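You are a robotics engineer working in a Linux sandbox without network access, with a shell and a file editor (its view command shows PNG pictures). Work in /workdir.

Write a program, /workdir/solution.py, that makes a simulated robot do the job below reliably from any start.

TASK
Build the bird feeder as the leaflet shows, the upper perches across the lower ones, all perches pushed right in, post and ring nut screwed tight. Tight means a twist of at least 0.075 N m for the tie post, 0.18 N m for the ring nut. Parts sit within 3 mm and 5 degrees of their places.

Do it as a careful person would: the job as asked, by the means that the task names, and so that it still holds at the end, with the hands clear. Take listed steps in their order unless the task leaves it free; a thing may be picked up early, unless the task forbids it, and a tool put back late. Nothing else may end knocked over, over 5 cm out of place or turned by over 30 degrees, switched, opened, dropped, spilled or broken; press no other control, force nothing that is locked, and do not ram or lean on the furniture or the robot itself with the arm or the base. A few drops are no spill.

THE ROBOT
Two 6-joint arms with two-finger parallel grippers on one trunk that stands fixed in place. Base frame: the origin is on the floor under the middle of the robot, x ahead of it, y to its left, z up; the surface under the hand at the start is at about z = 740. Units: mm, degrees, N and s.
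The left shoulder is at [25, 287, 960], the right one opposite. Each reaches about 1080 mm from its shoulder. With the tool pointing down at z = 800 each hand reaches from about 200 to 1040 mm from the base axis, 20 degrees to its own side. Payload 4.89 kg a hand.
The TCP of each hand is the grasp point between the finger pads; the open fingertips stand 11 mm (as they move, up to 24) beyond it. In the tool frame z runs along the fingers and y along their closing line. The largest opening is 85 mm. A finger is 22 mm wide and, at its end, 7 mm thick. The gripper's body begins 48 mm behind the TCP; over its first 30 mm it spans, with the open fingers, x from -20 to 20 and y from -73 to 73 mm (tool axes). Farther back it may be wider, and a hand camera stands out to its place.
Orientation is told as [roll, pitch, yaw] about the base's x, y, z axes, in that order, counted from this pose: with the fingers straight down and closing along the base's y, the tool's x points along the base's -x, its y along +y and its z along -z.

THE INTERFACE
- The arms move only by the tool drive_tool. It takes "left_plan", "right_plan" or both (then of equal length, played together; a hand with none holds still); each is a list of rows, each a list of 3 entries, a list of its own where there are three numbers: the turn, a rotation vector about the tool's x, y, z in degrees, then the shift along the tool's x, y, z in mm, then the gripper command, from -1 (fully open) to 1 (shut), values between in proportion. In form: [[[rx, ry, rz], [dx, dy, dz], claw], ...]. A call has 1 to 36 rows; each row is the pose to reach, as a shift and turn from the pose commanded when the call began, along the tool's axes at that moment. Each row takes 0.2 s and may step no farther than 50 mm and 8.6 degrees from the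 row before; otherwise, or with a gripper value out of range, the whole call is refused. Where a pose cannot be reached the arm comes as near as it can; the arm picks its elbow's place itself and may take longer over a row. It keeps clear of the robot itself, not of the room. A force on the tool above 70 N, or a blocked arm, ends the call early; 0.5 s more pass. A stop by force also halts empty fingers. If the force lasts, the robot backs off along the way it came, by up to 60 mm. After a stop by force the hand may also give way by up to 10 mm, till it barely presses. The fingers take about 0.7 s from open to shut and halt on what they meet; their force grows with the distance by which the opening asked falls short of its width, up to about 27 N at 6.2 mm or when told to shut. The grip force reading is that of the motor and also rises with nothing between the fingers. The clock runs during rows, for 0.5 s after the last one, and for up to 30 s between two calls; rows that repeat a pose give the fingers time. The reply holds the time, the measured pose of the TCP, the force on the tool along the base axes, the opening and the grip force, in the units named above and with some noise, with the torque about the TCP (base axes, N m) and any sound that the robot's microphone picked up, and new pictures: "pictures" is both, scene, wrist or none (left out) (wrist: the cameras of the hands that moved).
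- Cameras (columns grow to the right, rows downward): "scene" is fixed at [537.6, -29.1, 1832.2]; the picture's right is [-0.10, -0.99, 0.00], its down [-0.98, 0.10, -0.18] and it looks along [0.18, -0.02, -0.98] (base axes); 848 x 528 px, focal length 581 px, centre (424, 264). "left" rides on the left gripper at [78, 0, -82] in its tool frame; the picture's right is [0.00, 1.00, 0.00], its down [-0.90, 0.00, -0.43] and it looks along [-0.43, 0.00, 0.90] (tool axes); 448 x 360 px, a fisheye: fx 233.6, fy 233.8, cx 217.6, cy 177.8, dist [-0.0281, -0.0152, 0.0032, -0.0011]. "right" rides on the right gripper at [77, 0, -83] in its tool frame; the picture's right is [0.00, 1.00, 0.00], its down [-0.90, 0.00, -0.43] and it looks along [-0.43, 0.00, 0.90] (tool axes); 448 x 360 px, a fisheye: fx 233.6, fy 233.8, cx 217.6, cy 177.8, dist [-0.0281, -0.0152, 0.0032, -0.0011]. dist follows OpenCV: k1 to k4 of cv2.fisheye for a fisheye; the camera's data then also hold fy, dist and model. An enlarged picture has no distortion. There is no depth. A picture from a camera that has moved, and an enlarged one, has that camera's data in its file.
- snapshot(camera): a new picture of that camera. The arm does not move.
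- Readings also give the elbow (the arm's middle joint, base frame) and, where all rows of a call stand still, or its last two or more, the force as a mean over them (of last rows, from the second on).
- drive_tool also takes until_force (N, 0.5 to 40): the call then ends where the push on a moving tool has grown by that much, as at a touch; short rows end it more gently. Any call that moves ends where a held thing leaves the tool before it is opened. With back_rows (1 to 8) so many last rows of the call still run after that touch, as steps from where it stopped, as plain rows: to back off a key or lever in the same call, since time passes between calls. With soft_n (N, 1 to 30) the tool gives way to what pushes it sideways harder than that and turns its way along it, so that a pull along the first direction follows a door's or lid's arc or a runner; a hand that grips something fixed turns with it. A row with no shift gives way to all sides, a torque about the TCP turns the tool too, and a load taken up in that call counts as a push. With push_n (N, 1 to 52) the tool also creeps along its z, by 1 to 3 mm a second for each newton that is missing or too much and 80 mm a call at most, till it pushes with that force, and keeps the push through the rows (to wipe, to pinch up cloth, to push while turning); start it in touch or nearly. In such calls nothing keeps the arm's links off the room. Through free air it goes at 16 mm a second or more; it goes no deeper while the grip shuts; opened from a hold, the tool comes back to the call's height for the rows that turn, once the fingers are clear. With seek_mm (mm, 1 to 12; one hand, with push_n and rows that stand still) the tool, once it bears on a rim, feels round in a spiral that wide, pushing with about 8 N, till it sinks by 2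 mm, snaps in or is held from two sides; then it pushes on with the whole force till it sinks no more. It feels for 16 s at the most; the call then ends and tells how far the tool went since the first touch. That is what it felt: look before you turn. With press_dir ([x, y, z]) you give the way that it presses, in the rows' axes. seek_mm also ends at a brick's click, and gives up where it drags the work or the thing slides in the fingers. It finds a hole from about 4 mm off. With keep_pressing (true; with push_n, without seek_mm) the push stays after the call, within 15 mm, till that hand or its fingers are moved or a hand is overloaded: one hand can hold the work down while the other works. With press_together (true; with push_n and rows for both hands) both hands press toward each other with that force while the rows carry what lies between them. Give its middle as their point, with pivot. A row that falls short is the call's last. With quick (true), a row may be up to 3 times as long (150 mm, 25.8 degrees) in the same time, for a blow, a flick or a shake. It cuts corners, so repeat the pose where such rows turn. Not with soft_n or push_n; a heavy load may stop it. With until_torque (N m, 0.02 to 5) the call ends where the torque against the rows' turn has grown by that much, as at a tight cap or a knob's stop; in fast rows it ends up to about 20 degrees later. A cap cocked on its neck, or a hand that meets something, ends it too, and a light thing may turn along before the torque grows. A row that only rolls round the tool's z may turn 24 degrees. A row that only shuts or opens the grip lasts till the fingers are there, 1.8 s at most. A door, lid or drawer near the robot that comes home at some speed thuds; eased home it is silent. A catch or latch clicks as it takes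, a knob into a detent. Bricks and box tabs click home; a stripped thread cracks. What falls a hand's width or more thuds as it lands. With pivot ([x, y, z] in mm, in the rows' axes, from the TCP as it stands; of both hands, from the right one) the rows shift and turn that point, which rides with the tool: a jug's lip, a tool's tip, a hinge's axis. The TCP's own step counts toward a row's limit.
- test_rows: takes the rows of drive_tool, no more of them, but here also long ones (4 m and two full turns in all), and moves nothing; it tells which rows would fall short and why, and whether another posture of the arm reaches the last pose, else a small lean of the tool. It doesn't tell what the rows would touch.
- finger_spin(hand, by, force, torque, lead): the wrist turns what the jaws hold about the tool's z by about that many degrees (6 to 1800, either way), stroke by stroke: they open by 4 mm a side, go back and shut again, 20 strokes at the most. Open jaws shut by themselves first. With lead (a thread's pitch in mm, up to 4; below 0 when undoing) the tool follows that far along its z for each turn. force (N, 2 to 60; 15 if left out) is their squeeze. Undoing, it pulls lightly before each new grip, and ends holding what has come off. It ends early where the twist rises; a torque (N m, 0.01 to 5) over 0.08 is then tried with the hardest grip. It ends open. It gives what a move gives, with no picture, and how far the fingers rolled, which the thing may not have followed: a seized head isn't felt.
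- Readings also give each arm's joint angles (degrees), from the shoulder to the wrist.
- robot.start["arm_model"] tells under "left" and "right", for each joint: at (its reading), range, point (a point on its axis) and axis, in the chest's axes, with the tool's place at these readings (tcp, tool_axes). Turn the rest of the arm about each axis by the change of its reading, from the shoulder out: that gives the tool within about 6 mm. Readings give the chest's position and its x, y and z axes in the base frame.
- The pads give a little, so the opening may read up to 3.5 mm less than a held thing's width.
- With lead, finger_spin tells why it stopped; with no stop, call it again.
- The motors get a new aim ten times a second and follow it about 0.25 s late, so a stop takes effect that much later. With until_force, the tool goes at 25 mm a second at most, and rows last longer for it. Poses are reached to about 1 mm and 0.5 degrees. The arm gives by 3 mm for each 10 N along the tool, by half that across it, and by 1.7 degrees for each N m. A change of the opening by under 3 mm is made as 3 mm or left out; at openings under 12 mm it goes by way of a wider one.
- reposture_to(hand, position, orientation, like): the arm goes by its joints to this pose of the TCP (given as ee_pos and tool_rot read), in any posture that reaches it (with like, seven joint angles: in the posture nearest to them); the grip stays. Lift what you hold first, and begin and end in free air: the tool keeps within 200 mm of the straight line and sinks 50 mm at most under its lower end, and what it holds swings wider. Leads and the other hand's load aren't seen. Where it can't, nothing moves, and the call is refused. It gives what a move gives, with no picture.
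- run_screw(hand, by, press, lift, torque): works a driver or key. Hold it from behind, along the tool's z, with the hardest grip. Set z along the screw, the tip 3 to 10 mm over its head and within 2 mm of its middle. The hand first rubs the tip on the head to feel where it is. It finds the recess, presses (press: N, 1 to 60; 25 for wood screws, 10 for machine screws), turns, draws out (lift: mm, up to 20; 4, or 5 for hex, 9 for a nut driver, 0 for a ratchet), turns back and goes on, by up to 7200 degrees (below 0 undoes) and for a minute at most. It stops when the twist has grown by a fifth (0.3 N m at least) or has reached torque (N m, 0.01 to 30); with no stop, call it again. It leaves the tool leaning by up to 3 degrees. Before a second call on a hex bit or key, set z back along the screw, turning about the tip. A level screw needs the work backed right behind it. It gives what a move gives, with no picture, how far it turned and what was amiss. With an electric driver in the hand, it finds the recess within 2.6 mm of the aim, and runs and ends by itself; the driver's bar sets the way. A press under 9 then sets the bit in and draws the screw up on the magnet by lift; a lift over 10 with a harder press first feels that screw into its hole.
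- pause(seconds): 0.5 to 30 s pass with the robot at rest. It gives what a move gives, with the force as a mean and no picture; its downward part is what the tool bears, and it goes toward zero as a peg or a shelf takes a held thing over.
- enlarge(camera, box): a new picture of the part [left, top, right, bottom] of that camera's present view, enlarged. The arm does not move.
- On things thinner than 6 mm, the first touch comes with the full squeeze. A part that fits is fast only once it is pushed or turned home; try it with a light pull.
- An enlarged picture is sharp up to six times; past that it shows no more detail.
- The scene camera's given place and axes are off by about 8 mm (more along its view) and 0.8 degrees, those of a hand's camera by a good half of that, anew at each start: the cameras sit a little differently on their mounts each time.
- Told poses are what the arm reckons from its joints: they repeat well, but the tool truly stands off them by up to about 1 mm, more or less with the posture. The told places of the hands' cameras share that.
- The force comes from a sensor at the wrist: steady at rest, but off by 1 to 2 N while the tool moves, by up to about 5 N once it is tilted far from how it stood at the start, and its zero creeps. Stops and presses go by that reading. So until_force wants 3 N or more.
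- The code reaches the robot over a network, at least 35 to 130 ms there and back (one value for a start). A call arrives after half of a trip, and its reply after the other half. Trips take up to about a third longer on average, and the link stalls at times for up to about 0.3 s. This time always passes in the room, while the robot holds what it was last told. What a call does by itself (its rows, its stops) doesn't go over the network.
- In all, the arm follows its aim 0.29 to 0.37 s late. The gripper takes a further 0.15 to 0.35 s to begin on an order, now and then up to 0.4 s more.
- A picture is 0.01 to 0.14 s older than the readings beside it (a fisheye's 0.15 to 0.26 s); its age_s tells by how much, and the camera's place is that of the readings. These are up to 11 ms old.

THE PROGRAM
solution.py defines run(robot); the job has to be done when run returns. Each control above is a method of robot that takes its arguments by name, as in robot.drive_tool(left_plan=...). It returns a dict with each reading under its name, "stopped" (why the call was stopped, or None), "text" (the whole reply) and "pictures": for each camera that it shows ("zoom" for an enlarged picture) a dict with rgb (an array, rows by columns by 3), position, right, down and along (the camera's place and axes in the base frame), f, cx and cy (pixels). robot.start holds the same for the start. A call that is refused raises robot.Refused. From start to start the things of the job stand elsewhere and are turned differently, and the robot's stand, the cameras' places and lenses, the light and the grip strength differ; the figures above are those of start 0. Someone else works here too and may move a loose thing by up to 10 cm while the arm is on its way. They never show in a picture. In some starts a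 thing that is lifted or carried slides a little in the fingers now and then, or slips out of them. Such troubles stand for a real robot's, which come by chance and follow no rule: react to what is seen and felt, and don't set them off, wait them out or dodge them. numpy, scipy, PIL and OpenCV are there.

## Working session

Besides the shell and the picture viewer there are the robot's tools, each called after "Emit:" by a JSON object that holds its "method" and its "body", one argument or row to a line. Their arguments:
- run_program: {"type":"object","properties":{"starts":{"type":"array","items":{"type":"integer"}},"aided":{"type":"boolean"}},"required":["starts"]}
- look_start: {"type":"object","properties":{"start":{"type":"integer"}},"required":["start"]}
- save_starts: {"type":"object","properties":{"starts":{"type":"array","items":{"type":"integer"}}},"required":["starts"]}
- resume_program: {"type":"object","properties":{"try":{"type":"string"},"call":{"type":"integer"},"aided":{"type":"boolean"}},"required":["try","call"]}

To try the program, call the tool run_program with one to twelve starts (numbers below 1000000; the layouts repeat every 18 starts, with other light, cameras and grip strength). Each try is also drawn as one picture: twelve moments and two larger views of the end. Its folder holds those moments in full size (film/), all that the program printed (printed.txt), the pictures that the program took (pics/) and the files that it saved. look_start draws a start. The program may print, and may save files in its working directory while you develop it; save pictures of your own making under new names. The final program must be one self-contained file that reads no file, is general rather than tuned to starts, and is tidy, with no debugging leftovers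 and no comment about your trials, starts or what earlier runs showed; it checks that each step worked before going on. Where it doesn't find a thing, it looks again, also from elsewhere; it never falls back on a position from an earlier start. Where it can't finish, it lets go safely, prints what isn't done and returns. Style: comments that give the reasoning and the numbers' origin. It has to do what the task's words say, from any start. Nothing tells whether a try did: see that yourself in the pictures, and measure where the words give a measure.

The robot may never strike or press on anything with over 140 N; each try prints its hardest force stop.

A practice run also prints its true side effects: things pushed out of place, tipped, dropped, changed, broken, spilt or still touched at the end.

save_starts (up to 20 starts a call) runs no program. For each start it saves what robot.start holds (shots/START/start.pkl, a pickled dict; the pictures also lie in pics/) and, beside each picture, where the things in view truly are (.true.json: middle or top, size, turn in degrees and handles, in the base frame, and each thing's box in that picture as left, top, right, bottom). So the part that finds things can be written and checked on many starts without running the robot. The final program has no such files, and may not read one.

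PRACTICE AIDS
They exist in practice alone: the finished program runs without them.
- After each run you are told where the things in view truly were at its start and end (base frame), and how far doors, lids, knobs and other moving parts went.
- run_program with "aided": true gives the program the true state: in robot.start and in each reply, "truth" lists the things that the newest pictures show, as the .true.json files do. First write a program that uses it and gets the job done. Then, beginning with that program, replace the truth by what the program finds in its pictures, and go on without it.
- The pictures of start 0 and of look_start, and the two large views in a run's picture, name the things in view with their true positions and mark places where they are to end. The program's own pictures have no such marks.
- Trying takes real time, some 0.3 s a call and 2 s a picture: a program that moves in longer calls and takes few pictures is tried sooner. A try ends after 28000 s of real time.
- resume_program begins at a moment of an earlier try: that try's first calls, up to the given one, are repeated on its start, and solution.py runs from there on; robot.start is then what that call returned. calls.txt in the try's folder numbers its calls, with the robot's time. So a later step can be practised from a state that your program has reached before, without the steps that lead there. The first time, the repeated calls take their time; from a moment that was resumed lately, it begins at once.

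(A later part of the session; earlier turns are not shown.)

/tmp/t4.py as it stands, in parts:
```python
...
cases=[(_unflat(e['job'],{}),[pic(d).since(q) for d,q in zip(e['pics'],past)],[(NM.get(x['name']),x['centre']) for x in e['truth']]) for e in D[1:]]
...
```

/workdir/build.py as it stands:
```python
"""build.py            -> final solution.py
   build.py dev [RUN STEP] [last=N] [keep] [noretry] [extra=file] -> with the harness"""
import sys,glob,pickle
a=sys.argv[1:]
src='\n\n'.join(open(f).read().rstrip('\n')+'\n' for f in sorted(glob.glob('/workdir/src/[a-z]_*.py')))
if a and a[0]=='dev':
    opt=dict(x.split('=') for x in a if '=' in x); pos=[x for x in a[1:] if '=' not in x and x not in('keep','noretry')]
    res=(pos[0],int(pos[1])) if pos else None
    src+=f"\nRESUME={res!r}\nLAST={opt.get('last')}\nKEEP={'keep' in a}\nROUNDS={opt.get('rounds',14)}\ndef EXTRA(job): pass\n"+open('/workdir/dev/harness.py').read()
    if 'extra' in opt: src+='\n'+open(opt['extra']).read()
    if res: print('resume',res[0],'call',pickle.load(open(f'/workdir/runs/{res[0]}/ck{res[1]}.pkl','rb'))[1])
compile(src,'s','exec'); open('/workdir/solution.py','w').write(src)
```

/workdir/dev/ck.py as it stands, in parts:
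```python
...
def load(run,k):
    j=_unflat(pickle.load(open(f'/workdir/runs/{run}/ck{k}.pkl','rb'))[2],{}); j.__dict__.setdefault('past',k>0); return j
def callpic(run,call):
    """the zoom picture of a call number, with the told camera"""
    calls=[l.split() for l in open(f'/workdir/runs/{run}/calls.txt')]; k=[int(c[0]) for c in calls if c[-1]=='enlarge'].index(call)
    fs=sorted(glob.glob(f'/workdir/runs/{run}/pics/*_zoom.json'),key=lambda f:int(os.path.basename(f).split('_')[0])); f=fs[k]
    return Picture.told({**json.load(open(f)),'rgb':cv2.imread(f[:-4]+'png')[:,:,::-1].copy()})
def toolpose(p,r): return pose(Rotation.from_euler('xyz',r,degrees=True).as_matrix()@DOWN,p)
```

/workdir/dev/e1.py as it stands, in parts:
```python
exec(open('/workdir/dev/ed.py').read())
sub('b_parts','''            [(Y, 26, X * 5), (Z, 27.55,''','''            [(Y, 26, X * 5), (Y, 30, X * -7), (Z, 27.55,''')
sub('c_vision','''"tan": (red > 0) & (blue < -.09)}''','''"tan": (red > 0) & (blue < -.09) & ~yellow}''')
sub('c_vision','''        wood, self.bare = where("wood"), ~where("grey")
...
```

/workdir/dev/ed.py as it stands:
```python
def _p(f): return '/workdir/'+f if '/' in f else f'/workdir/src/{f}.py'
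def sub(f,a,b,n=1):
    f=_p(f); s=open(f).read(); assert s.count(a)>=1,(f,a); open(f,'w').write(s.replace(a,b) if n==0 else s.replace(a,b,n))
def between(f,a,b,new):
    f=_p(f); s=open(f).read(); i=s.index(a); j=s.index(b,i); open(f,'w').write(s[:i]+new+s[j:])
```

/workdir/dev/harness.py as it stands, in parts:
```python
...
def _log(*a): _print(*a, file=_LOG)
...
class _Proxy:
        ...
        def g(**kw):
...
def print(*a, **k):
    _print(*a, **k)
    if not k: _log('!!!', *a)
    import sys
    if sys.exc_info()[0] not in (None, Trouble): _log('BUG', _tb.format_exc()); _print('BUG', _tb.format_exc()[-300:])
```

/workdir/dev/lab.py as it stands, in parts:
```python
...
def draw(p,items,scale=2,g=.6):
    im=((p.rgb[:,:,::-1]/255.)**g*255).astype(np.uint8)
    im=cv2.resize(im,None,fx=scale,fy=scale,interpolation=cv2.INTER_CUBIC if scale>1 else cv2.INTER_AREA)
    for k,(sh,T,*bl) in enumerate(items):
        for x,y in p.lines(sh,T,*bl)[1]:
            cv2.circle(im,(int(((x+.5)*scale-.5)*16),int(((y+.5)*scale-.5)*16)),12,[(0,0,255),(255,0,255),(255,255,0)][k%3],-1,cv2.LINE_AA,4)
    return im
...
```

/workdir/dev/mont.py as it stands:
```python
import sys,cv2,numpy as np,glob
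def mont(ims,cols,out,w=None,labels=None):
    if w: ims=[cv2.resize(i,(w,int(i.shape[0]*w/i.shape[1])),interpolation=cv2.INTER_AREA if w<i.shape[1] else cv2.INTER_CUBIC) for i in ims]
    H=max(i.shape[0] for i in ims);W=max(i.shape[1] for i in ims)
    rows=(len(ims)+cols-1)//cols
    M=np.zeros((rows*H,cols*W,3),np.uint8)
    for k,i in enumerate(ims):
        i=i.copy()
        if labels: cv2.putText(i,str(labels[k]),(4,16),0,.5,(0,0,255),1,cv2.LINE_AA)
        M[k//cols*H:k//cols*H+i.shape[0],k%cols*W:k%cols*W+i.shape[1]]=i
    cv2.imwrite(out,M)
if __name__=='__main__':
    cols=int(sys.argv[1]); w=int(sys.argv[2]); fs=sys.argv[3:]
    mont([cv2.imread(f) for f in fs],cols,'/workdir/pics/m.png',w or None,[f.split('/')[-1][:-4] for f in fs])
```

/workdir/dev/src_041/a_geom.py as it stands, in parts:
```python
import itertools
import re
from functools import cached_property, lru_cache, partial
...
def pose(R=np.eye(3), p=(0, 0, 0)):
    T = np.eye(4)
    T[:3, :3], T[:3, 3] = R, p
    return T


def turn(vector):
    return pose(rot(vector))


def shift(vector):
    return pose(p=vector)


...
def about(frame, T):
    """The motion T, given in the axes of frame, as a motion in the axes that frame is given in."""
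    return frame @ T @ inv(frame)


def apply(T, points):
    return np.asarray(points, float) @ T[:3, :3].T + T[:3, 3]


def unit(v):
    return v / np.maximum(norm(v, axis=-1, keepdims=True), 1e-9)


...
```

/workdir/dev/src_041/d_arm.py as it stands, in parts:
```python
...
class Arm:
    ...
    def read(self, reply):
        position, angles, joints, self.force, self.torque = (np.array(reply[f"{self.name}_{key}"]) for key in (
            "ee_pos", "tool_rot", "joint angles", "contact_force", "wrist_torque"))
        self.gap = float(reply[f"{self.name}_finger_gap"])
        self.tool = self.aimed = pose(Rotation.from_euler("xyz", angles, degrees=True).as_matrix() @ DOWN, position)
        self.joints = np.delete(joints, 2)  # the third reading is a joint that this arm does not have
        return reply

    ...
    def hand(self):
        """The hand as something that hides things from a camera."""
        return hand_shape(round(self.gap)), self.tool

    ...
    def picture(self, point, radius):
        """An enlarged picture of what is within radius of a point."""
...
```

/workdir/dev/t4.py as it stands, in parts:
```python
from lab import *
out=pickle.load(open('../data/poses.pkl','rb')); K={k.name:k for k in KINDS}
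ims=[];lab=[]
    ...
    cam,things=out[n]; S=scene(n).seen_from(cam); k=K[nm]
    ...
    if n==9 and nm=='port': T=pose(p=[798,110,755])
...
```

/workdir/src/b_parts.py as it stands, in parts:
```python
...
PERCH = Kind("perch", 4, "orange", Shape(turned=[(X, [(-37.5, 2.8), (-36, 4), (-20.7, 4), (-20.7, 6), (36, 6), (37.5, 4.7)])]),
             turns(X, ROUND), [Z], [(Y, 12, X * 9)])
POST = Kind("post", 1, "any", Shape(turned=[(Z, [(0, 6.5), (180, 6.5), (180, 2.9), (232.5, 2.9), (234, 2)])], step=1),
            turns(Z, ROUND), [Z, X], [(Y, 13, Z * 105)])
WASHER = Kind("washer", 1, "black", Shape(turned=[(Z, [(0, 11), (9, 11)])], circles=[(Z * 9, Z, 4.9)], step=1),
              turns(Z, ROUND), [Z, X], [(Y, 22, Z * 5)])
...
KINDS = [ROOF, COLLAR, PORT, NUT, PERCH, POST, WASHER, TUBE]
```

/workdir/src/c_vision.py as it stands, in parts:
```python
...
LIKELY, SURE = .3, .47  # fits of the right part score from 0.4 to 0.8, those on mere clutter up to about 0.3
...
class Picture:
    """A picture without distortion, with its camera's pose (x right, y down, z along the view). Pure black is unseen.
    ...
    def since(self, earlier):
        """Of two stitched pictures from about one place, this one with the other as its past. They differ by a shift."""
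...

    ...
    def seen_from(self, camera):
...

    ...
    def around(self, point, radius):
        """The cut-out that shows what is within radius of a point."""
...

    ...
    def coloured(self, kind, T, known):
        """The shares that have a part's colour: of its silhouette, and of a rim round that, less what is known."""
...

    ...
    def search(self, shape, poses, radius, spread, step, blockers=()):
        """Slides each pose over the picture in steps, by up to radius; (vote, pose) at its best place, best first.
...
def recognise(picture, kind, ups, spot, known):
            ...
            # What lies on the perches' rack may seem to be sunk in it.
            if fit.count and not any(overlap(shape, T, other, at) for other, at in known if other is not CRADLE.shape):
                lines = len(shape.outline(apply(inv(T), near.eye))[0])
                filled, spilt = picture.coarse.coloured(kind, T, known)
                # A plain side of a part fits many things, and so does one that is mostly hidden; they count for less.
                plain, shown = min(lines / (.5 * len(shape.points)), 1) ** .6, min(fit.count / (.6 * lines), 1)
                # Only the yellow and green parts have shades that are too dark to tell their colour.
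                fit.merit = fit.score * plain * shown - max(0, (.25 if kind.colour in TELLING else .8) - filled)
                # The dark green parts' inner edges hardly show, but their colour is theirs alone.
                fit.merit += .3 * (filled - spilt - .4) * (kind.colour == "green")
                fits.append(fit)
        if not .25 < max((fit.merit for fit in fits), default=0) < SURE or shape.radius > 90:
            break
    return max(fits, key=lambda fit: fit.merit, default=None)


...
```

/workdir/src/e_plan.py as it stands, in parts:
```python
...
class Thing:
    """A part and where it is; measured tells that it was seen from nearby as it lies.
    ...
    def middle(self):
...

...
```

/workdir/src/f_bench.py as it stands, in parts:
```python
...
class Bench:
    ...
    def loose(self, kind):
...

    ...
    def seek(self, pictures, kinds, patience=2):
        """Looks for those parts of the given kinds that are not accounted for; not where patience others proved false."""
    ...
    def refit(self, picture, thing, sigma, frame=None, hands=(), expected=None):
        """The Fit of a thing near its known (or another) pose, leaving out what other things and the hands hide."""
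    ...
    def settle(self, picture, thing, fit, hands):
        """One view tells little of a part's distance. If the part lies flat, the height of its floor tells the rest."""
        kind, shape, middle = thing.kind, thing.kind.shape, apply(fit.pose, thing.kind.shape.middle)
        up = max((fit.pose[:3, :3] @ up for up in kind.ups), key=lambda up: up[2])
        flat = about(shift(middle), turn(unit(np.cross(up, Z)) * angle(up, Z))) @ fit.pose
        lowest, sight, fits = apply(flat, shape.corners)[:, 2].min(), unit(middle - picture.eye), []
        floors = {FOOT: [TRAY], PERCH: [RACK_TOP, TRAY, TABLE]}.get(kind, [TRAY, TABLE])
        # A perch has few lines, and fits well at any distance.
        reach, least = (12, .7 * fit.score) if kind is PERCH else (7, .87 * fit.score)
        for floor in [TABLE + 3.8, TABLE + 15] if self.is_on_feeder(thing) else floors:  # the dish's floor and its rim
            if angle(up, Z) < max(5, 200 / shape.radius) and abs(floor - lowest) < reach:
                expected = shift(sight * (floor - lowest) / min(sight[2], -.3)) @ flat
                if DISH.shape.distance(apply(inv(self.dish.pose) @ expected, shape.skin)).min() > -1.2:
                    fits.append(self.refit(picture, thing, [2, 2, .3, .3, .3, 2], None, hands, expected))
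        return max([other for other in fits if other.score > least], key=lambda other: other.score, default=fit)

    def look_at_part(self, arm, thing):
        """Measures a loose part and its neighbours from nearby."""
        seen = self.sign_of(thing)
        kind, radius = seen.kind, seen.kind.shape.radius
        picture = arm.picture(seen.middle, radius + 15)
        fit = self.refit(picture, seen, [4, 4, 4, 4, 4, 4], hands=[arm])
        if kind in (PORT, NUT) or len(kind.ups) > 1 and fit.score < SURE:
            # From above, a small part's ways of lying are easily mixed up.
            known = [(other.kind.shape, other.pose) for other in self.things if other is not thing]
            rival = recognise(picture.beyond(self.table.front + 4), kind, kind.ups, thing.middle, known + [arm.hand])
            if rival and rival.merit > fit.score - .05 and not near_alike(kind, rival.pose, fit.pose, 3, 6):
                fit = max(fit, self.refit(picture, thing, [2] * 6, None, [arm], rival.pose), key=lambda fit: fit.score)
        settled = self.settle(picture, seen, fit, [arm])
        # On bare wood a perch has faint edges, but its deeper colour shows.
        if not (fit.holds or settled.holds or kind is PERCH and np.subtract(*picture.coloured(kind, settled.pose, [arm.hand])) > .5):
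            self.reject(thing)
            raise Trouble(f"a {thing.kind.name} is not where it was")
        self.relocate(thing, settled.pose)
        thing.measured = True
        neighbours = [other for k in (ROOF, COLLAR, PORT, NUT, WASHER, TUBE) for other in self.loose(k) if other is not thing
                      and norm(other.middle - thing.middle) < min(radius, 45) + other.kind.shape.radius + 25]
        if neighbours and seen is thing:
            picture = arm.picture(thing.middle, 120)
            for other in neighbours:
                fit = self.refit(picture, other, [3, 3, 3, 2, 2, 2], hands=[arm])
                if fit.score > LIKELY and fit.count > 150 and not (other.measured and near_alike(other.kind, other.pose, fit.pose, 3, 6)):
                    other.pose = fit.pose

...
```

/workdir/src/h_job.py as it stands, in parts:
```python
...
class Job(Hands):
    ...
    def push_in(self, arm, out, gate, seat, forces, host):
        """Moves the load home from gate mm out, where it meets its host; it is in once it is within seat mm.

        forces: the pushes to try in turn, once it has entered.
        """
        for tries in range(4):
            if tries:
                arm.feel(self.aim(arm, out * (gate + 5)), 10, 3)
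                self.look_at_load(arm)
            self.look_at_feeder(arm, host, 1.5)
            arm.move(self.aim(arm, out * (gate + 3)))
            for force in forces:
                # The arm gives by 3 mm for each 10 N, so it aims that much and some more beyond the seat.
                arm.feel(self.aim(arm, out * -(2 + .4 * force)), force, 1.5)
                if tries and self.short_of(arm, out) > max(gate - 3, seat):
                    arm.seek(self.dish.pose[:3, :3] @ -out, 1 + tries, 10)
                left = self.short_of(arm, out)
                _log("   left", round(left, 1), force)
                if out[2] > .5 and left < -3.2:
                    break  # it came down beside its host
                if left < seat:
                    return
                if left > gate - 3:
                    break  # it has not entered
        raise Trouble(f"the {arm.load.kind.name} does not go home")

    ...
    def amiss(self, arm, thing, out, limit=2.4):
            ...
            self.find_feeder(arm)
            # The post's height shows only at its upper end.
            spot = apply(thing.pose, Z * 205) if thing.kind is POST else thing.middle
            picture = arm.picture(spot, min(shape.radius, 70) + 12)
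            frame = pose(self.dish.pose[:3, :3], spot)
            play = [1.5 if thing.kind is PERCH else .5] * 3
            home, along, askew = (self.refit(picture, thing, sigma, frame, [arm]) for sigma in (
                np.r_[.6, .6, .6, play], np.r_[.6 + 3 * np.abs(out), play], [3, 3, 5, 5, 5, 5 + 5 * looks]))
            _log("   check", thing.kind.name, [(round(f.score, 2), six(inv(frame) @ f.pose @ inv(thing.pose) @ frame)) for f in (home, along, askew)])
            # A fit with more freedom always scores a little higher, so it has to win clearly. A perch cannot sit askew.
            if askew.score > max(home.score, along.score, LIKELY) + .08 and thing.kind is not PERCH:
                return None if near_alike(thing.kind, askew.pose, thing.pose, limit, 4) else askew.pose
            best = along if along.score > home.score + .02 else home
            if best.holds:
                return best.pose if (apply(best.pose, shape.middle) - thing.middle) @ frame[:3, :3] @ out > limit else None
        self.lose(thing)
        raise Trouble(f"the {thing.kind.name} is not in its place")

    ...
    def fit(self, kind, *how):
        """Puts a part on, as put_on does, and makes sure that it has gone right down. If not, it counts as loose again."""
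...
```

```bash
cd /workdir/dev; cat > /tmp/e.py <<'E'
exec(open('/workdir/dev/ed.py').read())
sub('f_bench','''kind is PERCH and np.subtract(*picture.coloured(kind, settled.pose, [arm.hand])) > .5):''','''kind is PERCH and settled.score > .18 and picture.coloured(kind, settled.pose, [])[0] > .65):''')
sub('f_bench','reach, least = (12, .7','reach, least = (17, .7')
E
python3 /tmp/e.py; python3 /tmp/p2.py | head -8
cat > /tmp/t5.py <<'E'
exec(open('/tmp/t4.py').read().split('for j,ps,truth in cases')[0])
j,ps,truth=cases[2]; j.seek(ps,KINDS); print([(n,m.round(),round(s,2),round(me,2),round(f,2)) for n,m,s,me,f in log if n=='washer' and me>.2])
w=j.loose(WASHER)[0]; print(w.pose[2,:3]); ims=[]
for p in ps:
    for q in (p,p.earlier):
        c=q.around(w.middle,70)
        if c.size.min()>20: ims.append(draw(c,[(WASHER.shape,w.pose)],2))
mont(ims,2,'/workdir/pics/m.png',500)
E
python3 /tmp/t5.py
```

```text
041_start174 551 a perch is not where it was [741.6 -25.7 757. ] [0.82 0.37]
041_start174 601 ok [738.5  -26.57 761.88] [0.8  0.35]
041_start174 945 ok [738.11 -25.67 760.65] [0.96 0.3 ]
041_start174 691 a perch is not where it was [683.2 238.6 756.1] [0.48 0.23]
041_start174 739 a perch is not where it was [691.6 241.  759. ] [0.37 0.21]
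041_start174 788 a perch is not where it was [734.6 199.  758.4] [0.16 0.16]
041_start174 837 a perch is not where it was [733.6 106.2 762.7] [0.25 0.11]
041_start174 893 ok [ 711.76 -319.93  760.91] [0.43 0.15]
[('washer', array([ 695., -251.,  750.]), 0.46, np.float64(0.46), np.float64(0.9)), ('washer', array([891., 237., 757.]), 0.56, np.float64(0.56), np.float64(0.86))]
[ 1.   -0.03 -0.08]
```

View /workdir/pics/m.png

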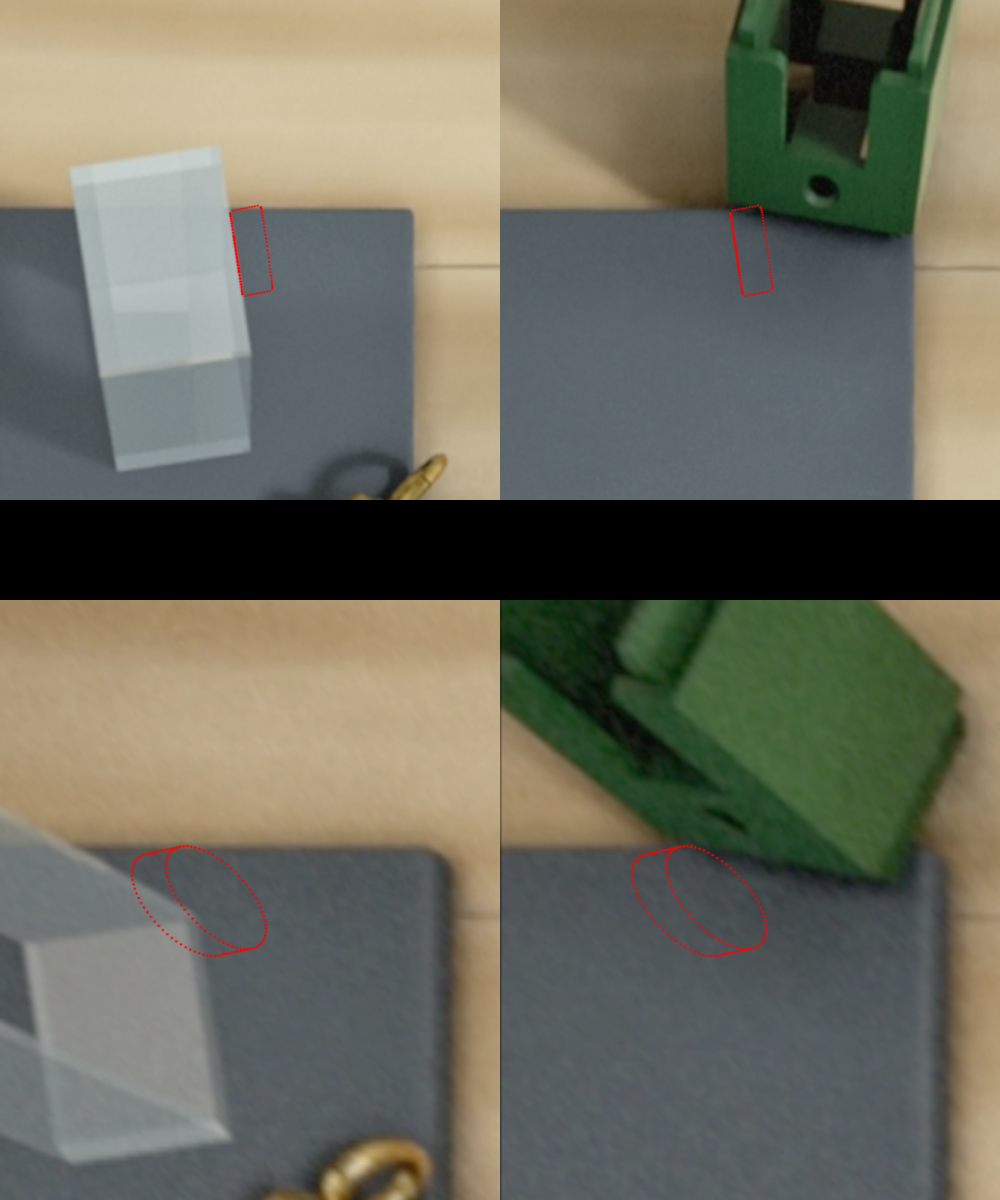

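```bash
cd /workdir/dev; cat > /tmp/e.py <<'E'
exec(open('/workdir/dev/ed.py').read())
sub('f_bench','''        up = max((fit.pose[:3, :3] @ up for up in kind.ups), key=lambda up: up[2])
''','''        ups = [fit.pose[:3, :3] @ up for up in kind.ups]
        if kind in (PERCH, POST, WASHER):
            # A round part lies on any of its sides.
            axis = fit.pose[:3, 0 if kind is PERCH else 2]
            ups.append(unit(Z - axis * axis[2]))
        up = max(ups, key=lambda up: up[2])
''')
sub('c_vision','''                # The dark green parts' inner edges hardly show, but their colour is theirs alone.
                fit.merit += .3 * (filled - spilt - .4) * (kind.colour == "green")''','''                # The dark parts' inner edges hardly show, but their colour sets them off.
                fit.merit += .3 * (filled - spilt - .4) * (kind.colour in ("green", "black"))''')
E
python3 /tmp/e.py; python3 /tmp/p2.py | head -8; (python3 fl.py 0 2 > /tmp/o0 2>&1 & python3 fl.py 1 2 > /tmp/o1 2>&1; wait); cat /tmp/o0 /tmp/o1 | sort | cut -c1-200
```

```text
041_start174 551 a perch is not where it was [741.6 -25.7 757. ] [0.82 0.37]
041_start174 601 ok [738.49 -26.58 761.89] [0.8  0.35]
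041_start174 945 ok [738.11 -25.67 760.65] [0.96 0.3 ]
041_start174 691 a perch is not where it was [683.2 238.6 756.1] [0.48 0.23]
041_start174 739 a perch is not where it was [691.6 241.  759. ] [0.37 0.21]
041_start174 788 a perch is not where it was [734.6 199.  758.4] [0.16 0.16]
041_start174 837 a perch is not where it was [733.6 106.2 762.7] [0.25 0.11]
041_start174 893 ok [ 711.76 -319.93  760.91] [0.43 0.15]
110 2 washer [[0.61, 0.99]] tube [0.65, 0.6] perch [1.0, 1.0, 1.0, 1.0] [] [] 15s
111 3 washer [[0.68, 0.99]] tube [0.69, 0.5] perch [1.0, 0.99, 0.99, 0.99] [] [] 23s
113 5 washer [[0.65, 1.0]] tube [0.62, 0.47] perch [0.99, 1.0, 0.99, 1.0] [] [] 11s
114 6 washer [[0.71, 1.0]] tube [0.68, 0.61] perch [0.99, 1.0, 0.98, 1.0] [] [] 12s
115 7 washer [[0.41, 0.99]] tube [0.64, 0.55] perch [0.99, 1.0, 0.99, 1.0] [] [] 79s
116 8 washer [[0.63, 0.99]] tube [0.63, 0.55] perch [0.98, 1.0, 0.99, 0.98] [] [] 17s
118 10 washer [[0.69, 1.0]] tube [0.78, 0.63] perch [1.0, 0.99, 0.87, 0.99] [] [] 13s
119 11 washer [[0.58, 1.0]] tube [0.74, 0.65] perch [0.99, 0.98, 0.97, 0.99] ['port@[701.0, 87.0] off 6', 'tube@[766.0, 215.0] off 5'] [] 14s
120 12 washer [[0.55, 1.0]] tube [0.77, 0.65] perch [0.98, 1.0, 0.99, 0.99] [] [] 9s
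121 13 washer [[0.51, 1.0]] tube [0.72, 0.7] perch [0.99, 1.0, 1.0, 1.0] [] [] 12s
122 14 washer [[0.72, 1.0]] tube [0.7, 0.69] perch [1.0, 1.0, 1.0, 0.99] ['port@[778.0, 219.0] off 16'] [] 26s
123 15 washer [[0.7, 0.99]] tube [0.71, 0.48] perch [1.0, 1.0, 0.99, 0.99] ['tube@[662.0, 170.0] off 4'] [] 12s
124 16 washer [[0.63, 1.0]] tube [0.7, 0.64] perch [1.0, 1.0, 0.99, 1.0] [] [] 12s
140 14 washer [[0.74, 1.0]] tube [0.67, 0.66] perch [1.0, 1.0, 1.0, 1.0] [] [] 13s
150 6 washer [[0.75, 0.99]] tube [0.67, 0.63] perch [0.85, 1.0, 0.97, 0.96] [] [] 10s
160 16 washer [[0.63, 0.99]] tube [0.78, 0.68] perch [1.0, 1.0, 1.0, 1.0] [] [] 12s
161 17 washer [[0.5, 1.0]] tube [0.68, 0.56] perch [1.0, 1.0, 1.0, 0.99] [] [] 47s
163 1 washer [] tube [0.74, 0.66] perch [0.99, 1.0, 1.0, 1.0] ['washer@[859.0, -352.0] off 999'] ['washer'] 11s
164 2 washer [[0.7, 0.99]] tube [0.69, 0.66] perch [0.99, 1.0, 1.0, 1.0] [] [] 9s
165 3 washer [[0.64, 0.99]] tube [0.64, 0.41] perch [0.99, 0.98, 0.99, 0.99] [] [] 15s
166 4 washer [[0.5, 1.0]] tube [0.78, 0.72] perch [1.0, 0.99, 1.0, 1.0] [] [] 28s
167 5 washer [[0.69, 0.99]] tube [0.62, 0.51] perch [0.98, 1.0, 1.0, 1.0] [] [] 9s
168 6 washer [[0.68, 1.0]] tube [0.58, 0.57] perch [0.98, 0.99, 0.99, 1.0] [] [] 19s
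169 7 washer [[0.61, 1.0]] tube [0.68, 0.6] perch [0.97, 0.98, 0.98, 0.99] [] [] 12s
170 8 washer [[0.6, 0.98]] tube [0.75, 0.51] perch [1.0, 0.97, 0.99, 0.99] [] [] 17s
171 9 washer [[0.57, 1.0]] tube [0.76, 0.67] perch [0.99, 0.99, 0.99, 0.99] [] [] 21s
172 10 washer [[0.71, 1.0]] tube [0.76, 0.7] perch [0.99, 0.99, 0.99, 0.98] [] [] 13s
173 11 washer [[0.63, 1.0]] tube [0.71, 0.66] perch [0.99, 1.0, 0.99, 0.99] ['port@[690.0, 348.0] off 5'] [] 16s
174 12 washer [[0.53, 0.99]] tube [0.67, 0.59] perch [1.0, 1.0, 1.0, 1.0] [] [] 9s
```

```bash
cd /workdir/dev; cat > /tmp/p3.py <<'E'
exec(open('/tmp/p2.py').read().split('def case')[0])
import lab
_l=lab.locate
def locate(*a,**k):
    f=_l(*a,**k); print('     fit',round(f.score,2),apply(f.pose,PERCH.shape.middle).round(1),'axis',f.pose[:3,0].round(2)); return f
run='041_start174'
S=pickle.load(open('/workdir/data/since.pkl','rb'))
j=load(run,13); j.mistaken=[]
for t in j.loose(PERCH): j.things.remove(t)
j.seek([Picture(cv2.imdecode(d[0],1),*d[1:]).since(q) for d,q in zip(S[run][3],j.past)],[PERCH]); new=j.loose(PERCH)[0].pose
old=[t for t in load(run,12).loose(PERCH) if abs(t.middle[1]+25)<10][0].pose
lab.locate=locate
for call in (551,601,945):
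  for T in (old,new):
    j=load(run,12); L=open(f'/workdir/runs/{run}/log.txt').read().split('\n')
    l=[l for l in L if re.match(rf'  #{call-1} \d+s [lr] ',l)][0]; a=j.left if l.split()[2]=='l' else j.right
    v=[np.array(x.split(),float) for x in re.findall(r'[pr]\[([^\]]*)\]',l)]; a.tool=toolpose(*v[:2]); a.gap=float(re.search(r' g([\d.]+)',l)[1])
    p=callpic(run,call); p=p.seen_from(about(a.tool,a.mount)@p.camera); a.picture=lambda *x:p
    j.things=[t for t in j.things if t.kind is not PERCH or t.home is not None]; j.steadying=None
    th=Thing(PERCH,T); j.things.append(th); print(call,'from',th.middle.round(1),T[:3,0].round(2))
    try: j.look_at_part(a,th); r='ok'
    except Trouble as e: r=str(e)
    print('   ',r,th.middle)
E
python3 /tmp/p3.py
```

```text
551 from [741.6 -25.7 757. ] [-0.89 -0.46  0.04]
     fit 0.18 [738.1 -24.7 754.2] axis [-0.89 -0.45  0.02]
     fit 0.12 [732.7 -27.2 761.9] axis [-0.89 -0.45  0.  ]
     fit 0.16 [736.9 -25.1 754.9] axis [-0.89 -0.45  0.  ]
     fit 0.31 [745.1 -21.1 745.9] axis [-0.89 -0.45 -0.  ]
    ok [745.09 -21.15 745.93]
551 from [744.  -21.8 748.3] [-0.9  -0.44  0.  ]
     fit 0.31 [744.5 -21.5 746.9] axis [-0.89 -0.45  0.  ]
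     fit 0.14 [734.5 -26.3 761.9] axis [-0.89 -0.45  0.  ]
     fit 0.15 [736.9 -25.2 754.8] axis [-0.89 -0.45  0.  ]
     fit 0.31 [745.2 -21.1 745.9] axis [-0.89 -0.45 -0.  ]
    ok [745.16 -21.11 745.9 ]
601 from [741.6 -25.7 757. ] [-0.89 -0.46  0.04]
     fit 0.18 [741.1 -24.9 756. ] axis [-0.89 -0.45  0.05]
     fit 0.16 [737.2 -27.2 761.9] axis [-0.9  -0.44  0.  ]
     fit 0.19 [738.1 -24.5 754.8] axis [-0.89 -0.45 -0.  ]
     fit 0.3 [745.1 -21.1 745.8] axis [-0.89 -0.45 -0.  ]
    ok [745.12 -21.13 745.83]
601 from [744.  -21.8 748.3] [-0.9  -0.44  0.  ]
     fit 0.31 [744.2 -21.6 747. ] axis [-0.89 -0.45  0.01]
     fit 0.17 [734.1 -26.3 761.9] axis [-0.89 -0.45  0.  ]
     fit 0.19 [737.9 -24.5 754.9] axis [-0.89 -0.45 -0.  ]
     fit 0.31 [744.9 -21.2 745.9] axis [-0.89 -0.45 -0.  ]
    ok [744.94 -21.22 745.9 ]
945 from [741.6 -25.7 757. ] [-0.89 -0.46  0.04]
     fit 0.2 [740.9 -24.1 753.5] axis [-0.89 -0.45  0.06]
     fit 0.14 [736.8 -26.4 761.9] axis [-0.89 -0.45  0.  ]
     fit 0.15 [739.  -24.9 754.9] axis [-0.89 -0.45  0.  ]
     fit 0.32 [745.2 -21.4 745.9] axis [-0.89 -0.45 -0.  ]
    ok [745.19 -21.42 745.91]
945 from [744.  -21.8 748.3] [-0.9  -0.44  0.  ]
     fit 0.31 [744.4 -21.9 747.1] axis [-0.89 -0.45  0.01]
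     fit 0.14 [736.7 -26.5 761.9] axis [-0.89 -0.45  0.  ]
     fit 0.18 [738.4 -25.3 754.9] axis [-0.89 -0.45 -0.  ]
     fit 0.31 [745.2 -21.4 745.9] axis [-0.89 -0.45 -0.  ]
    ok [745.18 -21.42 745.9 ]
```

```bash
cd /workdir/dev; cat > /tmp/e.py <<'E'
exec(open('/workdir/dev/ed.py').read())
sub('f_bench','''        settled = self.settle(picture, seen, fit, [arm])
''','''        settled = self.settle(picture, seen, fit, [arm])
        if kind is PERCH and settled.score < SURE:
            # So are a perch's ends.
            flipped = self.refit(picture, thing, [4] * 6, None, [arm], about(shift(thing.middle), turn(Z * 180)) @ thing.pose)
            settled = max(settled, self.settle(picture, thing, flipped, [arm]), key=lambda fit: fit.score)
''')
E
python3 /tmp/e.py; python3 /tmp/p2.py | head -8; sed -n '/def look_at_part/,/def inspect/p' ../src/f_bench.py
```

```text
041_start174 551 ok [745.09 -21.15 745.93] [0.95 0.38]
041_start174 601 ok [744.89 -21.24 745.93] [0.95 0.38]
041_start174 945 ok [738.11 -25.67 760.65] [0.96 0.3 ]
041_start174 691 a perch is not where it was [683.2 238.6 756.1] [0.48 0.23]
041_start174 739 a perch is not where it was [691.6 241.  759. ] [0.37 0.21]
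041_start174 788 a perch is not where it was [734.6 199.  758.4] [0.16 0.16]
041_start174 837 a perch is not where it was [733.6 106.2 762.7] [0.25 0.11]
041_start174 893 ok [ 711.76 -319.93  760.91] [0.43 0.15]
    def look_at_part(self, arm, thing):
        """Measures a loose part and its neighbours from nearby."""
        seen = self.sign_of(thing)
        kind, radius = seen.kind, seen.kind.shape.radius
        picture = arm.picture(seen.middle, radius + 15)
        fit = self.refit(picture, seen, [4, 4, 4, 4, 4, 4], hands=[arm])
        if kind in (PORT, NUT) or len(kind.ups) > 1 and fit.score < SURE:
            # From above, a small part's ways of lying are easily mixed up.
            known = [(other.kind.shape, other.pose) for other in self.things if other is not thing]
            rival = recognise(picture.beyond(self.table.front + 4), kind, kind.ups, thing.middle, known + [arm.hand])
            if rival and rival.merit > fit.score - .05 and not near_alike(kind, rival.pose, fit.pose, 3, 6):
                fit = max(fit, self.refit(picture, thing, [2] * 6, None, [arm], rival.pose), key=lambda fit: fit.score)
        settled = self.settle(picture, seen, fit, [arm])
        if kind is PERCH and settled.score < SURE:
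            # So are a perch's ends.
            flipped = self.refit(picture, thing, [4] * 6, None, [arm], about(shift(thing.middle), turn(Z * 180)) @ thing.pose)
            settled = max(settled, self.settle(picture, thing, flipped, [arm]), key=lambda fit: fit.score)
        # On bare wood a perch has faint edges, but its deeper colour shows.
        if not (fit.holds or settled.holds or kind is PERCH and settled.score > .18 and picture.coloured(kind, settled.pose, [])[0] > .65):
            self.reject(thing)
            raise Trouble(f"a {thing.kind.name} is not where it was")
        self.relocate(thing, settled.pose)
        thing.measured = True
        neighbours = [other for k in (ROOF, COLLAR, PORT, NUT, WASHER, TUBE) for other in self.loose(k) if other is not thing
                      and norm(other.middle - thing.middle) < min(radius, 45) + other.kind.shape.radius + 25]
        if neighbours and seen is thing:
            picture = arm.picture(thing.middle, 120)
            for other in neighbours:
                fit = self.refit(picture, other, [3, 3, 3, 2, 2, 2], hands=[arm])
                if fit.score > LIKELY and fit.count > 150 and not (other.measured and near_alike(other.kind, other.pose, fit.pose, 3, 6)):
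                    other.pose = fit.pose

    def inspect(self, thing):
```

```bash
cd /workdir; cat > /tmp/e.py <<'E'
exec(open('/workdir/dev/ed.py').read())
sub('h_job','''                _log("   left", round(left, 1), force)
''','')
between('h_job','            _log("   check"','            # A fit with more freedom','')
sub('a_geom','import itertools\n','''"""Builds the bird feeder in the thirteen steps of its leaflet.

Seeing: every part has a small solid model, whose lines are laid onto the edges in the hand cameras' pictures.
The table is first looked over from above; each part is measured again just before it is gripped, and in the hand.
Moving: a grasp is chosen to suit both where a part lies and where it goes. If none does, the part is laid down
in a better way first. The last millimetres of every move go by touch.
Building: the left hand fits the ports and steadies the feeder; the right hand pushes the perches in and spins
the post and the nut tight. The feeder is turned so that the wall to be worked on faces that hand.
Checking: a step counts as done once its part has been seen in its place. After any trouble the hands are emptied,
the table is looked over again, and the step is repeated.
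"""
import itertools
''')
open('/workdir/dev/harness.py','a').write('''
_short_of = Job.short_of
def _so(self, arm, out):
    d = _short_of(self, arm, out); _log('   left', round(d, 1)); return d
Job.short_of = _so
''')
E
python3 /tmp/e.py; grep -n "_log" src/*.py; python3 build.py dev extra=dev/x_inject.py; rm -rf dev/src_042; cp -r src dev/src_042
```

```text
(no output)
```

Emit:
{"method": "run_program", "body": {
  "starts": [173,174,175,176],
  "aided": true
}}

```text
start 173: the program ran to its end; ended at 738 s after 427 calls; force stops 0; side effects: none; picture: runs/042_start173/film.png
truly, at the start (base frame, mm): seed dish middle [870.0, 24.0, 754.0], turned -112.0 degrees; port collar middle [983.0, 361.0, 776.0], turned -111.0 degrees; feeding port middle [690.0, 348.0, 763.0], turned -166.0 degrees; perch middle [718.0, -219.0, 762.0], turned -92.0 degrees; feeding port middle [815.0, 394.0, 763.0], turned 58.0 degrees; perch middle [760.0, -221.0, 762.0], turned -92.0 degrees; seed tube middle [859.0, 216.0, 769.0], turned -118.0 degrees; port collar middle [951.0, 251.0, 776.0], turned 83.0 degrees; feeding port middle [749.0, 309.0, 763.0], turned 173.0 degrees; perch middle [802.0, -223.0, 762.0], turned -92.0 degrees; feeding port middle [701.0, 87.0, 754.0], turned 149.0 degrees; perch middle [844.0, -225.0, 762.0], turned -92.0 degrees; seed tube middle [766.0, 215.0, 769.0], turned 129.0 degrees; feeder roof middle [1034.0, -327.0, 759.0], turned -65.0 degrees; rain washer middle [827.0, -323.0, 753.0], turned 20.0 degrees; tie post middle [811.0, -383.0, 866.0], turned -92.0 degrees
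truly, at the end (base frame, mm): seed dish middle [777.0, -40.0, 754.0], turned -91.0 degrees; port collar middle [983.0, 361.0, 776.0], turned -111.0 degrees; feeding port middle [690.0, 348.0, 763.0], turned -166.0 degrees; perch middle [718.0, -219.0, 762.0], turned -92.0 degrees; feeding port middle [815.0, 394.0, 763.0], turned 58.0 degrees; perch middle [760.0, -221.0, 762.0], turned -92.0 degrees; seed tube middle [859.0, 216.0, 769.0], turned -118.0 degrees; port collar middle [951.0, 251.0, 776.0], turned 83.0 degrees; feeding port middle [749.0, 309.0, 763.0], turned 173.0 degrees; perch middle [802.0, -223.0, 762.0], turned -92.0 degrees; feeding port middle [701.0, 87.0, 754.0], turned 149.0 degrees; perch middle [844.0, -225.0, 762.0], turned -92.0 degrees; seed tube middle [766.0, 215.0, 769.0], turned 129.0 degrees; feeder roof middle [1034.0, -327.0, 759.0], turned -65.0 degrees; rain washer middle [827.0, -323.0, 753.0], turned 20.0 degrees; tie post middle [770.0, -46.0, 873.0], turned -2.0 degrees
INJECTED post at [786. -64. 855.] front 628.0
post: the post slipped out of the right hand
post: no post can be taken
post: no post can be taken
post: no post can be taken
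post: the post does not go home
post: there is no place to put the post down
post: there is no place to put the post down
post: there is no place to put the post down
post: there is no place to put the post down
post: there is no place to put the post down
GAVE UP 2 post

start 174: the program ran to its end; ended at 2124 s after 1065 calls; force stops 0; side effects: bf perch3 on the floor; picture: runs/042_start174/film.png
truly, at the start (base frame, mm): seed dish middle [762.0, 73.0, 754.0], turned -84.0 degrees; port collar middle [855.0, 471.0, 781.0], turned -173.0 degrees; feeding port middle [831.0, 406.0, 763.0], turned 105.0 degrees; perch middle [670.0, -118.0, 762.0], turned -90.0 degrees; feeding port middle [651.0, 410.0, 763.0], turned 120.0 degrees; perch middle [712.0, -118.0, 762.0], turned -90.0 degrees; seed tube middle [777.0, 342.0, 769.0], turned -179.0 degrees; port collar middle [860.0, 319.0, 781.0], turned -101.0 degrees; feeding port middle [756.0, 452.0, 763.0], turned -98.0 degrees; perch middle [754.0, -118.0, 762.0], turned -90.0 degrees; feeding port middle [706.0, 390.0, 763.0], turned 1.0 degrees; perch middle [796.0, -118.0, 762.0], turned -90.0 degrees; seed tube middle [732.0, 249.0, 769.0], turned 11.0 degrees; feeder roof middle [919.0, -206.0, 767.0], turned -146.0 degrees; rain washer middle [810.0, -190.0, 753.0], turned 65.0 degrees; tie post middle [770.0, -278.0, 866.0], turned -90.0 degrees
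truly, at the end (base frame, mm): seed dish middle [659.0, 64.0, 754.0], turned 89.0 degrees; port collar middle [658.0, 63.0, 790.0], turned -1.0 degrees; feeding port middle [658.0, 96.0, 888.0], turned 89.0 degrees; perch middle [707.0, 63.0, 775.0], turned 0.0 degrees; feeding port middle [691.0, 63.0, 800.0], turned -1.0 degrees; perch middle [609.0, 63.0, 775.0], turned -180.0 degrees; seed tube middle [777.0, 342.0, 769.0], turned -179.0 degrees; port collar middle [657.0, 63.0, 878.0], turned -91.0 degrees; feeding port middle [625.0, 64.0, 800.0], turned 179.0 degrees; perch middle [658.0, 112.0, 863.0], turned 89.0 degrees; feeding port middle [657.0, 30.0, 888.0], turned -91.0 degrees; perch middle [377.0, -165.0, 6.0], turned 117.0 degrees; seed tube middle [658.0, 63.0, 834.0], turned -91.0 degrees; feeder roof middle [919.0, -206.0, 767.0], turned -146.0 degrees; rain washer middle [810.0, -190.0, 753.0], turned 65.0 degrees; tie post middle [659.0, 64.0, 873.0], turned -172.0 degrees
INJECTED perch 1 at [664. -42. 801.] front 576.0
perch 1: the perch slipped out of the right hand
INJECTED port 4 at [791. 388. 842.] front 576.0
port 4: the port slipped out of the left hand
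perch 4: a perch is not where it was
perch 4: the jaws shut to 0 mm on a part of 12 mm
perch 4: a perch is not where it was
perch 4: a perch is not where it was
perch 4: a perch is not where it was
perch 4: the jaws shut to 0 mm on a part of 12 mm
perch 4: a perch is not where it was
perch 4: a perch is not where it was
GAVE UP 13 perch 4

start 175: the program ran to its end; ended at 1582 s after 926 calls; force stops 0; side effects: none; picture: runs/042_start175/film.png
truly, at the start (base frame, mm): seed dish middle [819.0, 5.0, 754.0], turned -86.0 degrees; port collar middle [884.0, 382.0, 781.0], turned 40.0 degrees; feeding port middle [658.0, 373.0, 763.0], turned -177.0 degrees; perch middle [680.0, -221.0, 762.0], turned -94.0 degrees; feeding port middle [818.0, 344.0, 763.0], turned -158.0 degrees; perch middle [722.0, -224.0, 762.0], turned -94.0 degrees; seed tube middle [748.0, 396.0, 769.0], turned -98.0 degrees; port collar middle [914.0, 192.0, 776.0], turned 59.0 degrees; feeding port middle [647.0, 221.0, 763.0], turned -10.0 degrees; perch middle [764.0, -227.0, 762.0], turned -94.0 degrees; feeding port middle [673.0, 86.0, 754.0], turned -67.0 degrees; perch middle [806.0, -229.0, 762.0], turned -94.0 degrees; seed tube middle [728.0, 313.0, 769.0], turned 11.0 degrees; feeder roof middle [895.0, -349.0, 767.0], turned 3.0 degrees; rain washer middle [706.0, -292.0, 753.0], turned -147.0 degrees; tie post middle [770.0, -387.0, 866.0], turned -94.0 degrees
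truly, at the end (base frame, mm): seed dish middle [706.0, -40.0, 754.0], turned 0.0 degrees; port collar middle [707.0, -39.0, 878.0], turned 90.0 degrees; feeding port middle [736.0, 388.0, 764.0], turned 84.0 degrees; perch middle [658.0, -40.0, 775.0], turned -179.0 degrees; feeding port middle [673.0, -39.0, 800.0], turned 180.0 degrees; perch middle [755.0, -40.0, 775.0], turned 0.0 degrees; seed tube middle [748.0, 398.0, 769.0], turned -99.0 degrees; port collar middle [706.0, -39.0, 790.0], turned 180.0 degrees; feeding port middle [740.0, -40.0, 800.0], turned 0.0 degrees; perch middle [764.0, -227.0, 762.0], turned -94.0 degrees; feeding port middle [707.0, -72.0, 888.0], turned -90.0 degrees; perch middle [806.0, -229.0, 762.0], turned -94.0 degrees; seed tube middle [707.0, -39.0, 834.0], turned 0.0 degrees; feeder roof middle [895.0, -349.0, 767.0], turned 3.0 degrees; rain washer middle [706.0, -292.0, 753.0], turned -147.0 degrees; tie post middle [706.0, -40.0, 873.0], turned 171.0 degrees
INJECTED port 1 at [759. 375. 853.] front 576.0
port 1: the port slipped out of the left hand
INJECTED tube 1 at [779. 272. 841.] front 576.0
tube 1: the tube slipped out of the left hand
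port 4: no port can be taken
port 4: no port can be taken
port 4: no port can be taken
port 4: a port is not to be found
port 4: no port can be taken
port 4: no port can be taken
port 4: no port can be taken
port 4: a port is not to be found
GAVE UP 11 port 4

start 176: the program ran to its end; ended at 1517 s after 880 calls; force stops 0; side effects: bf perch2 on the floor; picture: runs/042_start176/film.png
truly, at the start (base frame, mm): seed dish middle [903.0, 119.0, 754.0], turned -104.0 degrees; port collar middle [978.0, 445.0, 781.0], turned -17.0 degrees; feeding port middle [818.0, 391.0, 763.0], turned 119.0 degrees; perch middle [777.0, -119.0, 762.0], turned -90.0 degrees; feeding port middle [773.0, 405.0, 763.0], turned 180.0 degrees; perch middle [819.0, -119.0, 762.0], turned -90.0 degrees; seed tube middle [870.0, 485.0, 769.0], turned -138.0 degrees; port collar middle [980.0, 342.0, 781.0], turned 163.0 degrees; feeding port middle [778.0, 219.0, 754.0], turned -102.0 degrees; perch middle [861.0, -119.0, 762.0], turned -90.0 degrees; feeding port middle [924.0, 242.0, 763.0], turned -105.0 degrees; perch middle [903.0, -119.0, 762.0], turned -90.0 degrees; seed tube middle [836.0, 295.0, 769.0], turned -143.0 degrees; feeder roof middle [1004.0, -224.0, 767.0], turned -58.0 degrees; rain washer middle [840.0, -268.0, 753.0], turned -50.0 degrees; tie post middle [877.0, -279.0, 866.0], turned -90.0 degrees
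truly, at the end (base frame, mm): seed dish middle [735.0, 41.0, 754.0], turned -91.0 degrees; port collar middle [736.0, 41.0, 790.0], turned -91.0 degrees; feeding port middle [818.0, 391.0, 763.0], turned 119.0 degrees; perch middle [737.0, 90.0, 775.0], turned 89.0 degrees; feeding port middle [735.0, 8.0, 800.0], turned -91.0 degrees; perch middle [734.0, -8.0, 775.0], turned -92.0 degrees; seed tube middle [736.0, 41.0, 834.0], turned 179.0 degrees; port collar middle [887.0, -230.0, 777.0], turned -29.0 degrees; feeding port middle [778.0, 219.0, 754.0], turned -102.0 degrees; perch middle [154.0, -187.0, 6.0], turned -69.0 degrees; feeding port middle [736.0, 74.0, 800.0], turned 89.0 degrees; perch middle [903.0, -119.0, 762.0], turned -90.0 degrees; seed tube middle [1048.0, 324.0, 768.0], turned 140.0 degrees; feeder roof middle [1004.0, -224.0, 767.0], turned -59.0 degrees; rain washer middle [840.0, -268.0, 753.0], turned -50.0 degrees; tie post middle [735.0, 41.0, 873.0], turned 5.0 degrees
INJECTED collar 1 at [ 833.   32. 1007.] front 676.0
collar 1: the collar slipped out of the left hand
INJECTED tube 1 at [ 735.   40. 1030.] front 676.0
tube 1: the tube slipped out of the left hand
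tube 1: the tube is not in its place
tube 1: the jaws shut to 0 mm on a part of 56 mm
collar 2: no collar can be taken
collar 2: no collar can be taken
collar 2: no collar can be taken
collar 2: a collar is not to be found
collar 2: no collar can be taken
collar 2: no collar can be taken
collar 2: no collar can be taken
collar 2: a collar is not to be found
GAVE UP 9 collar 2
```

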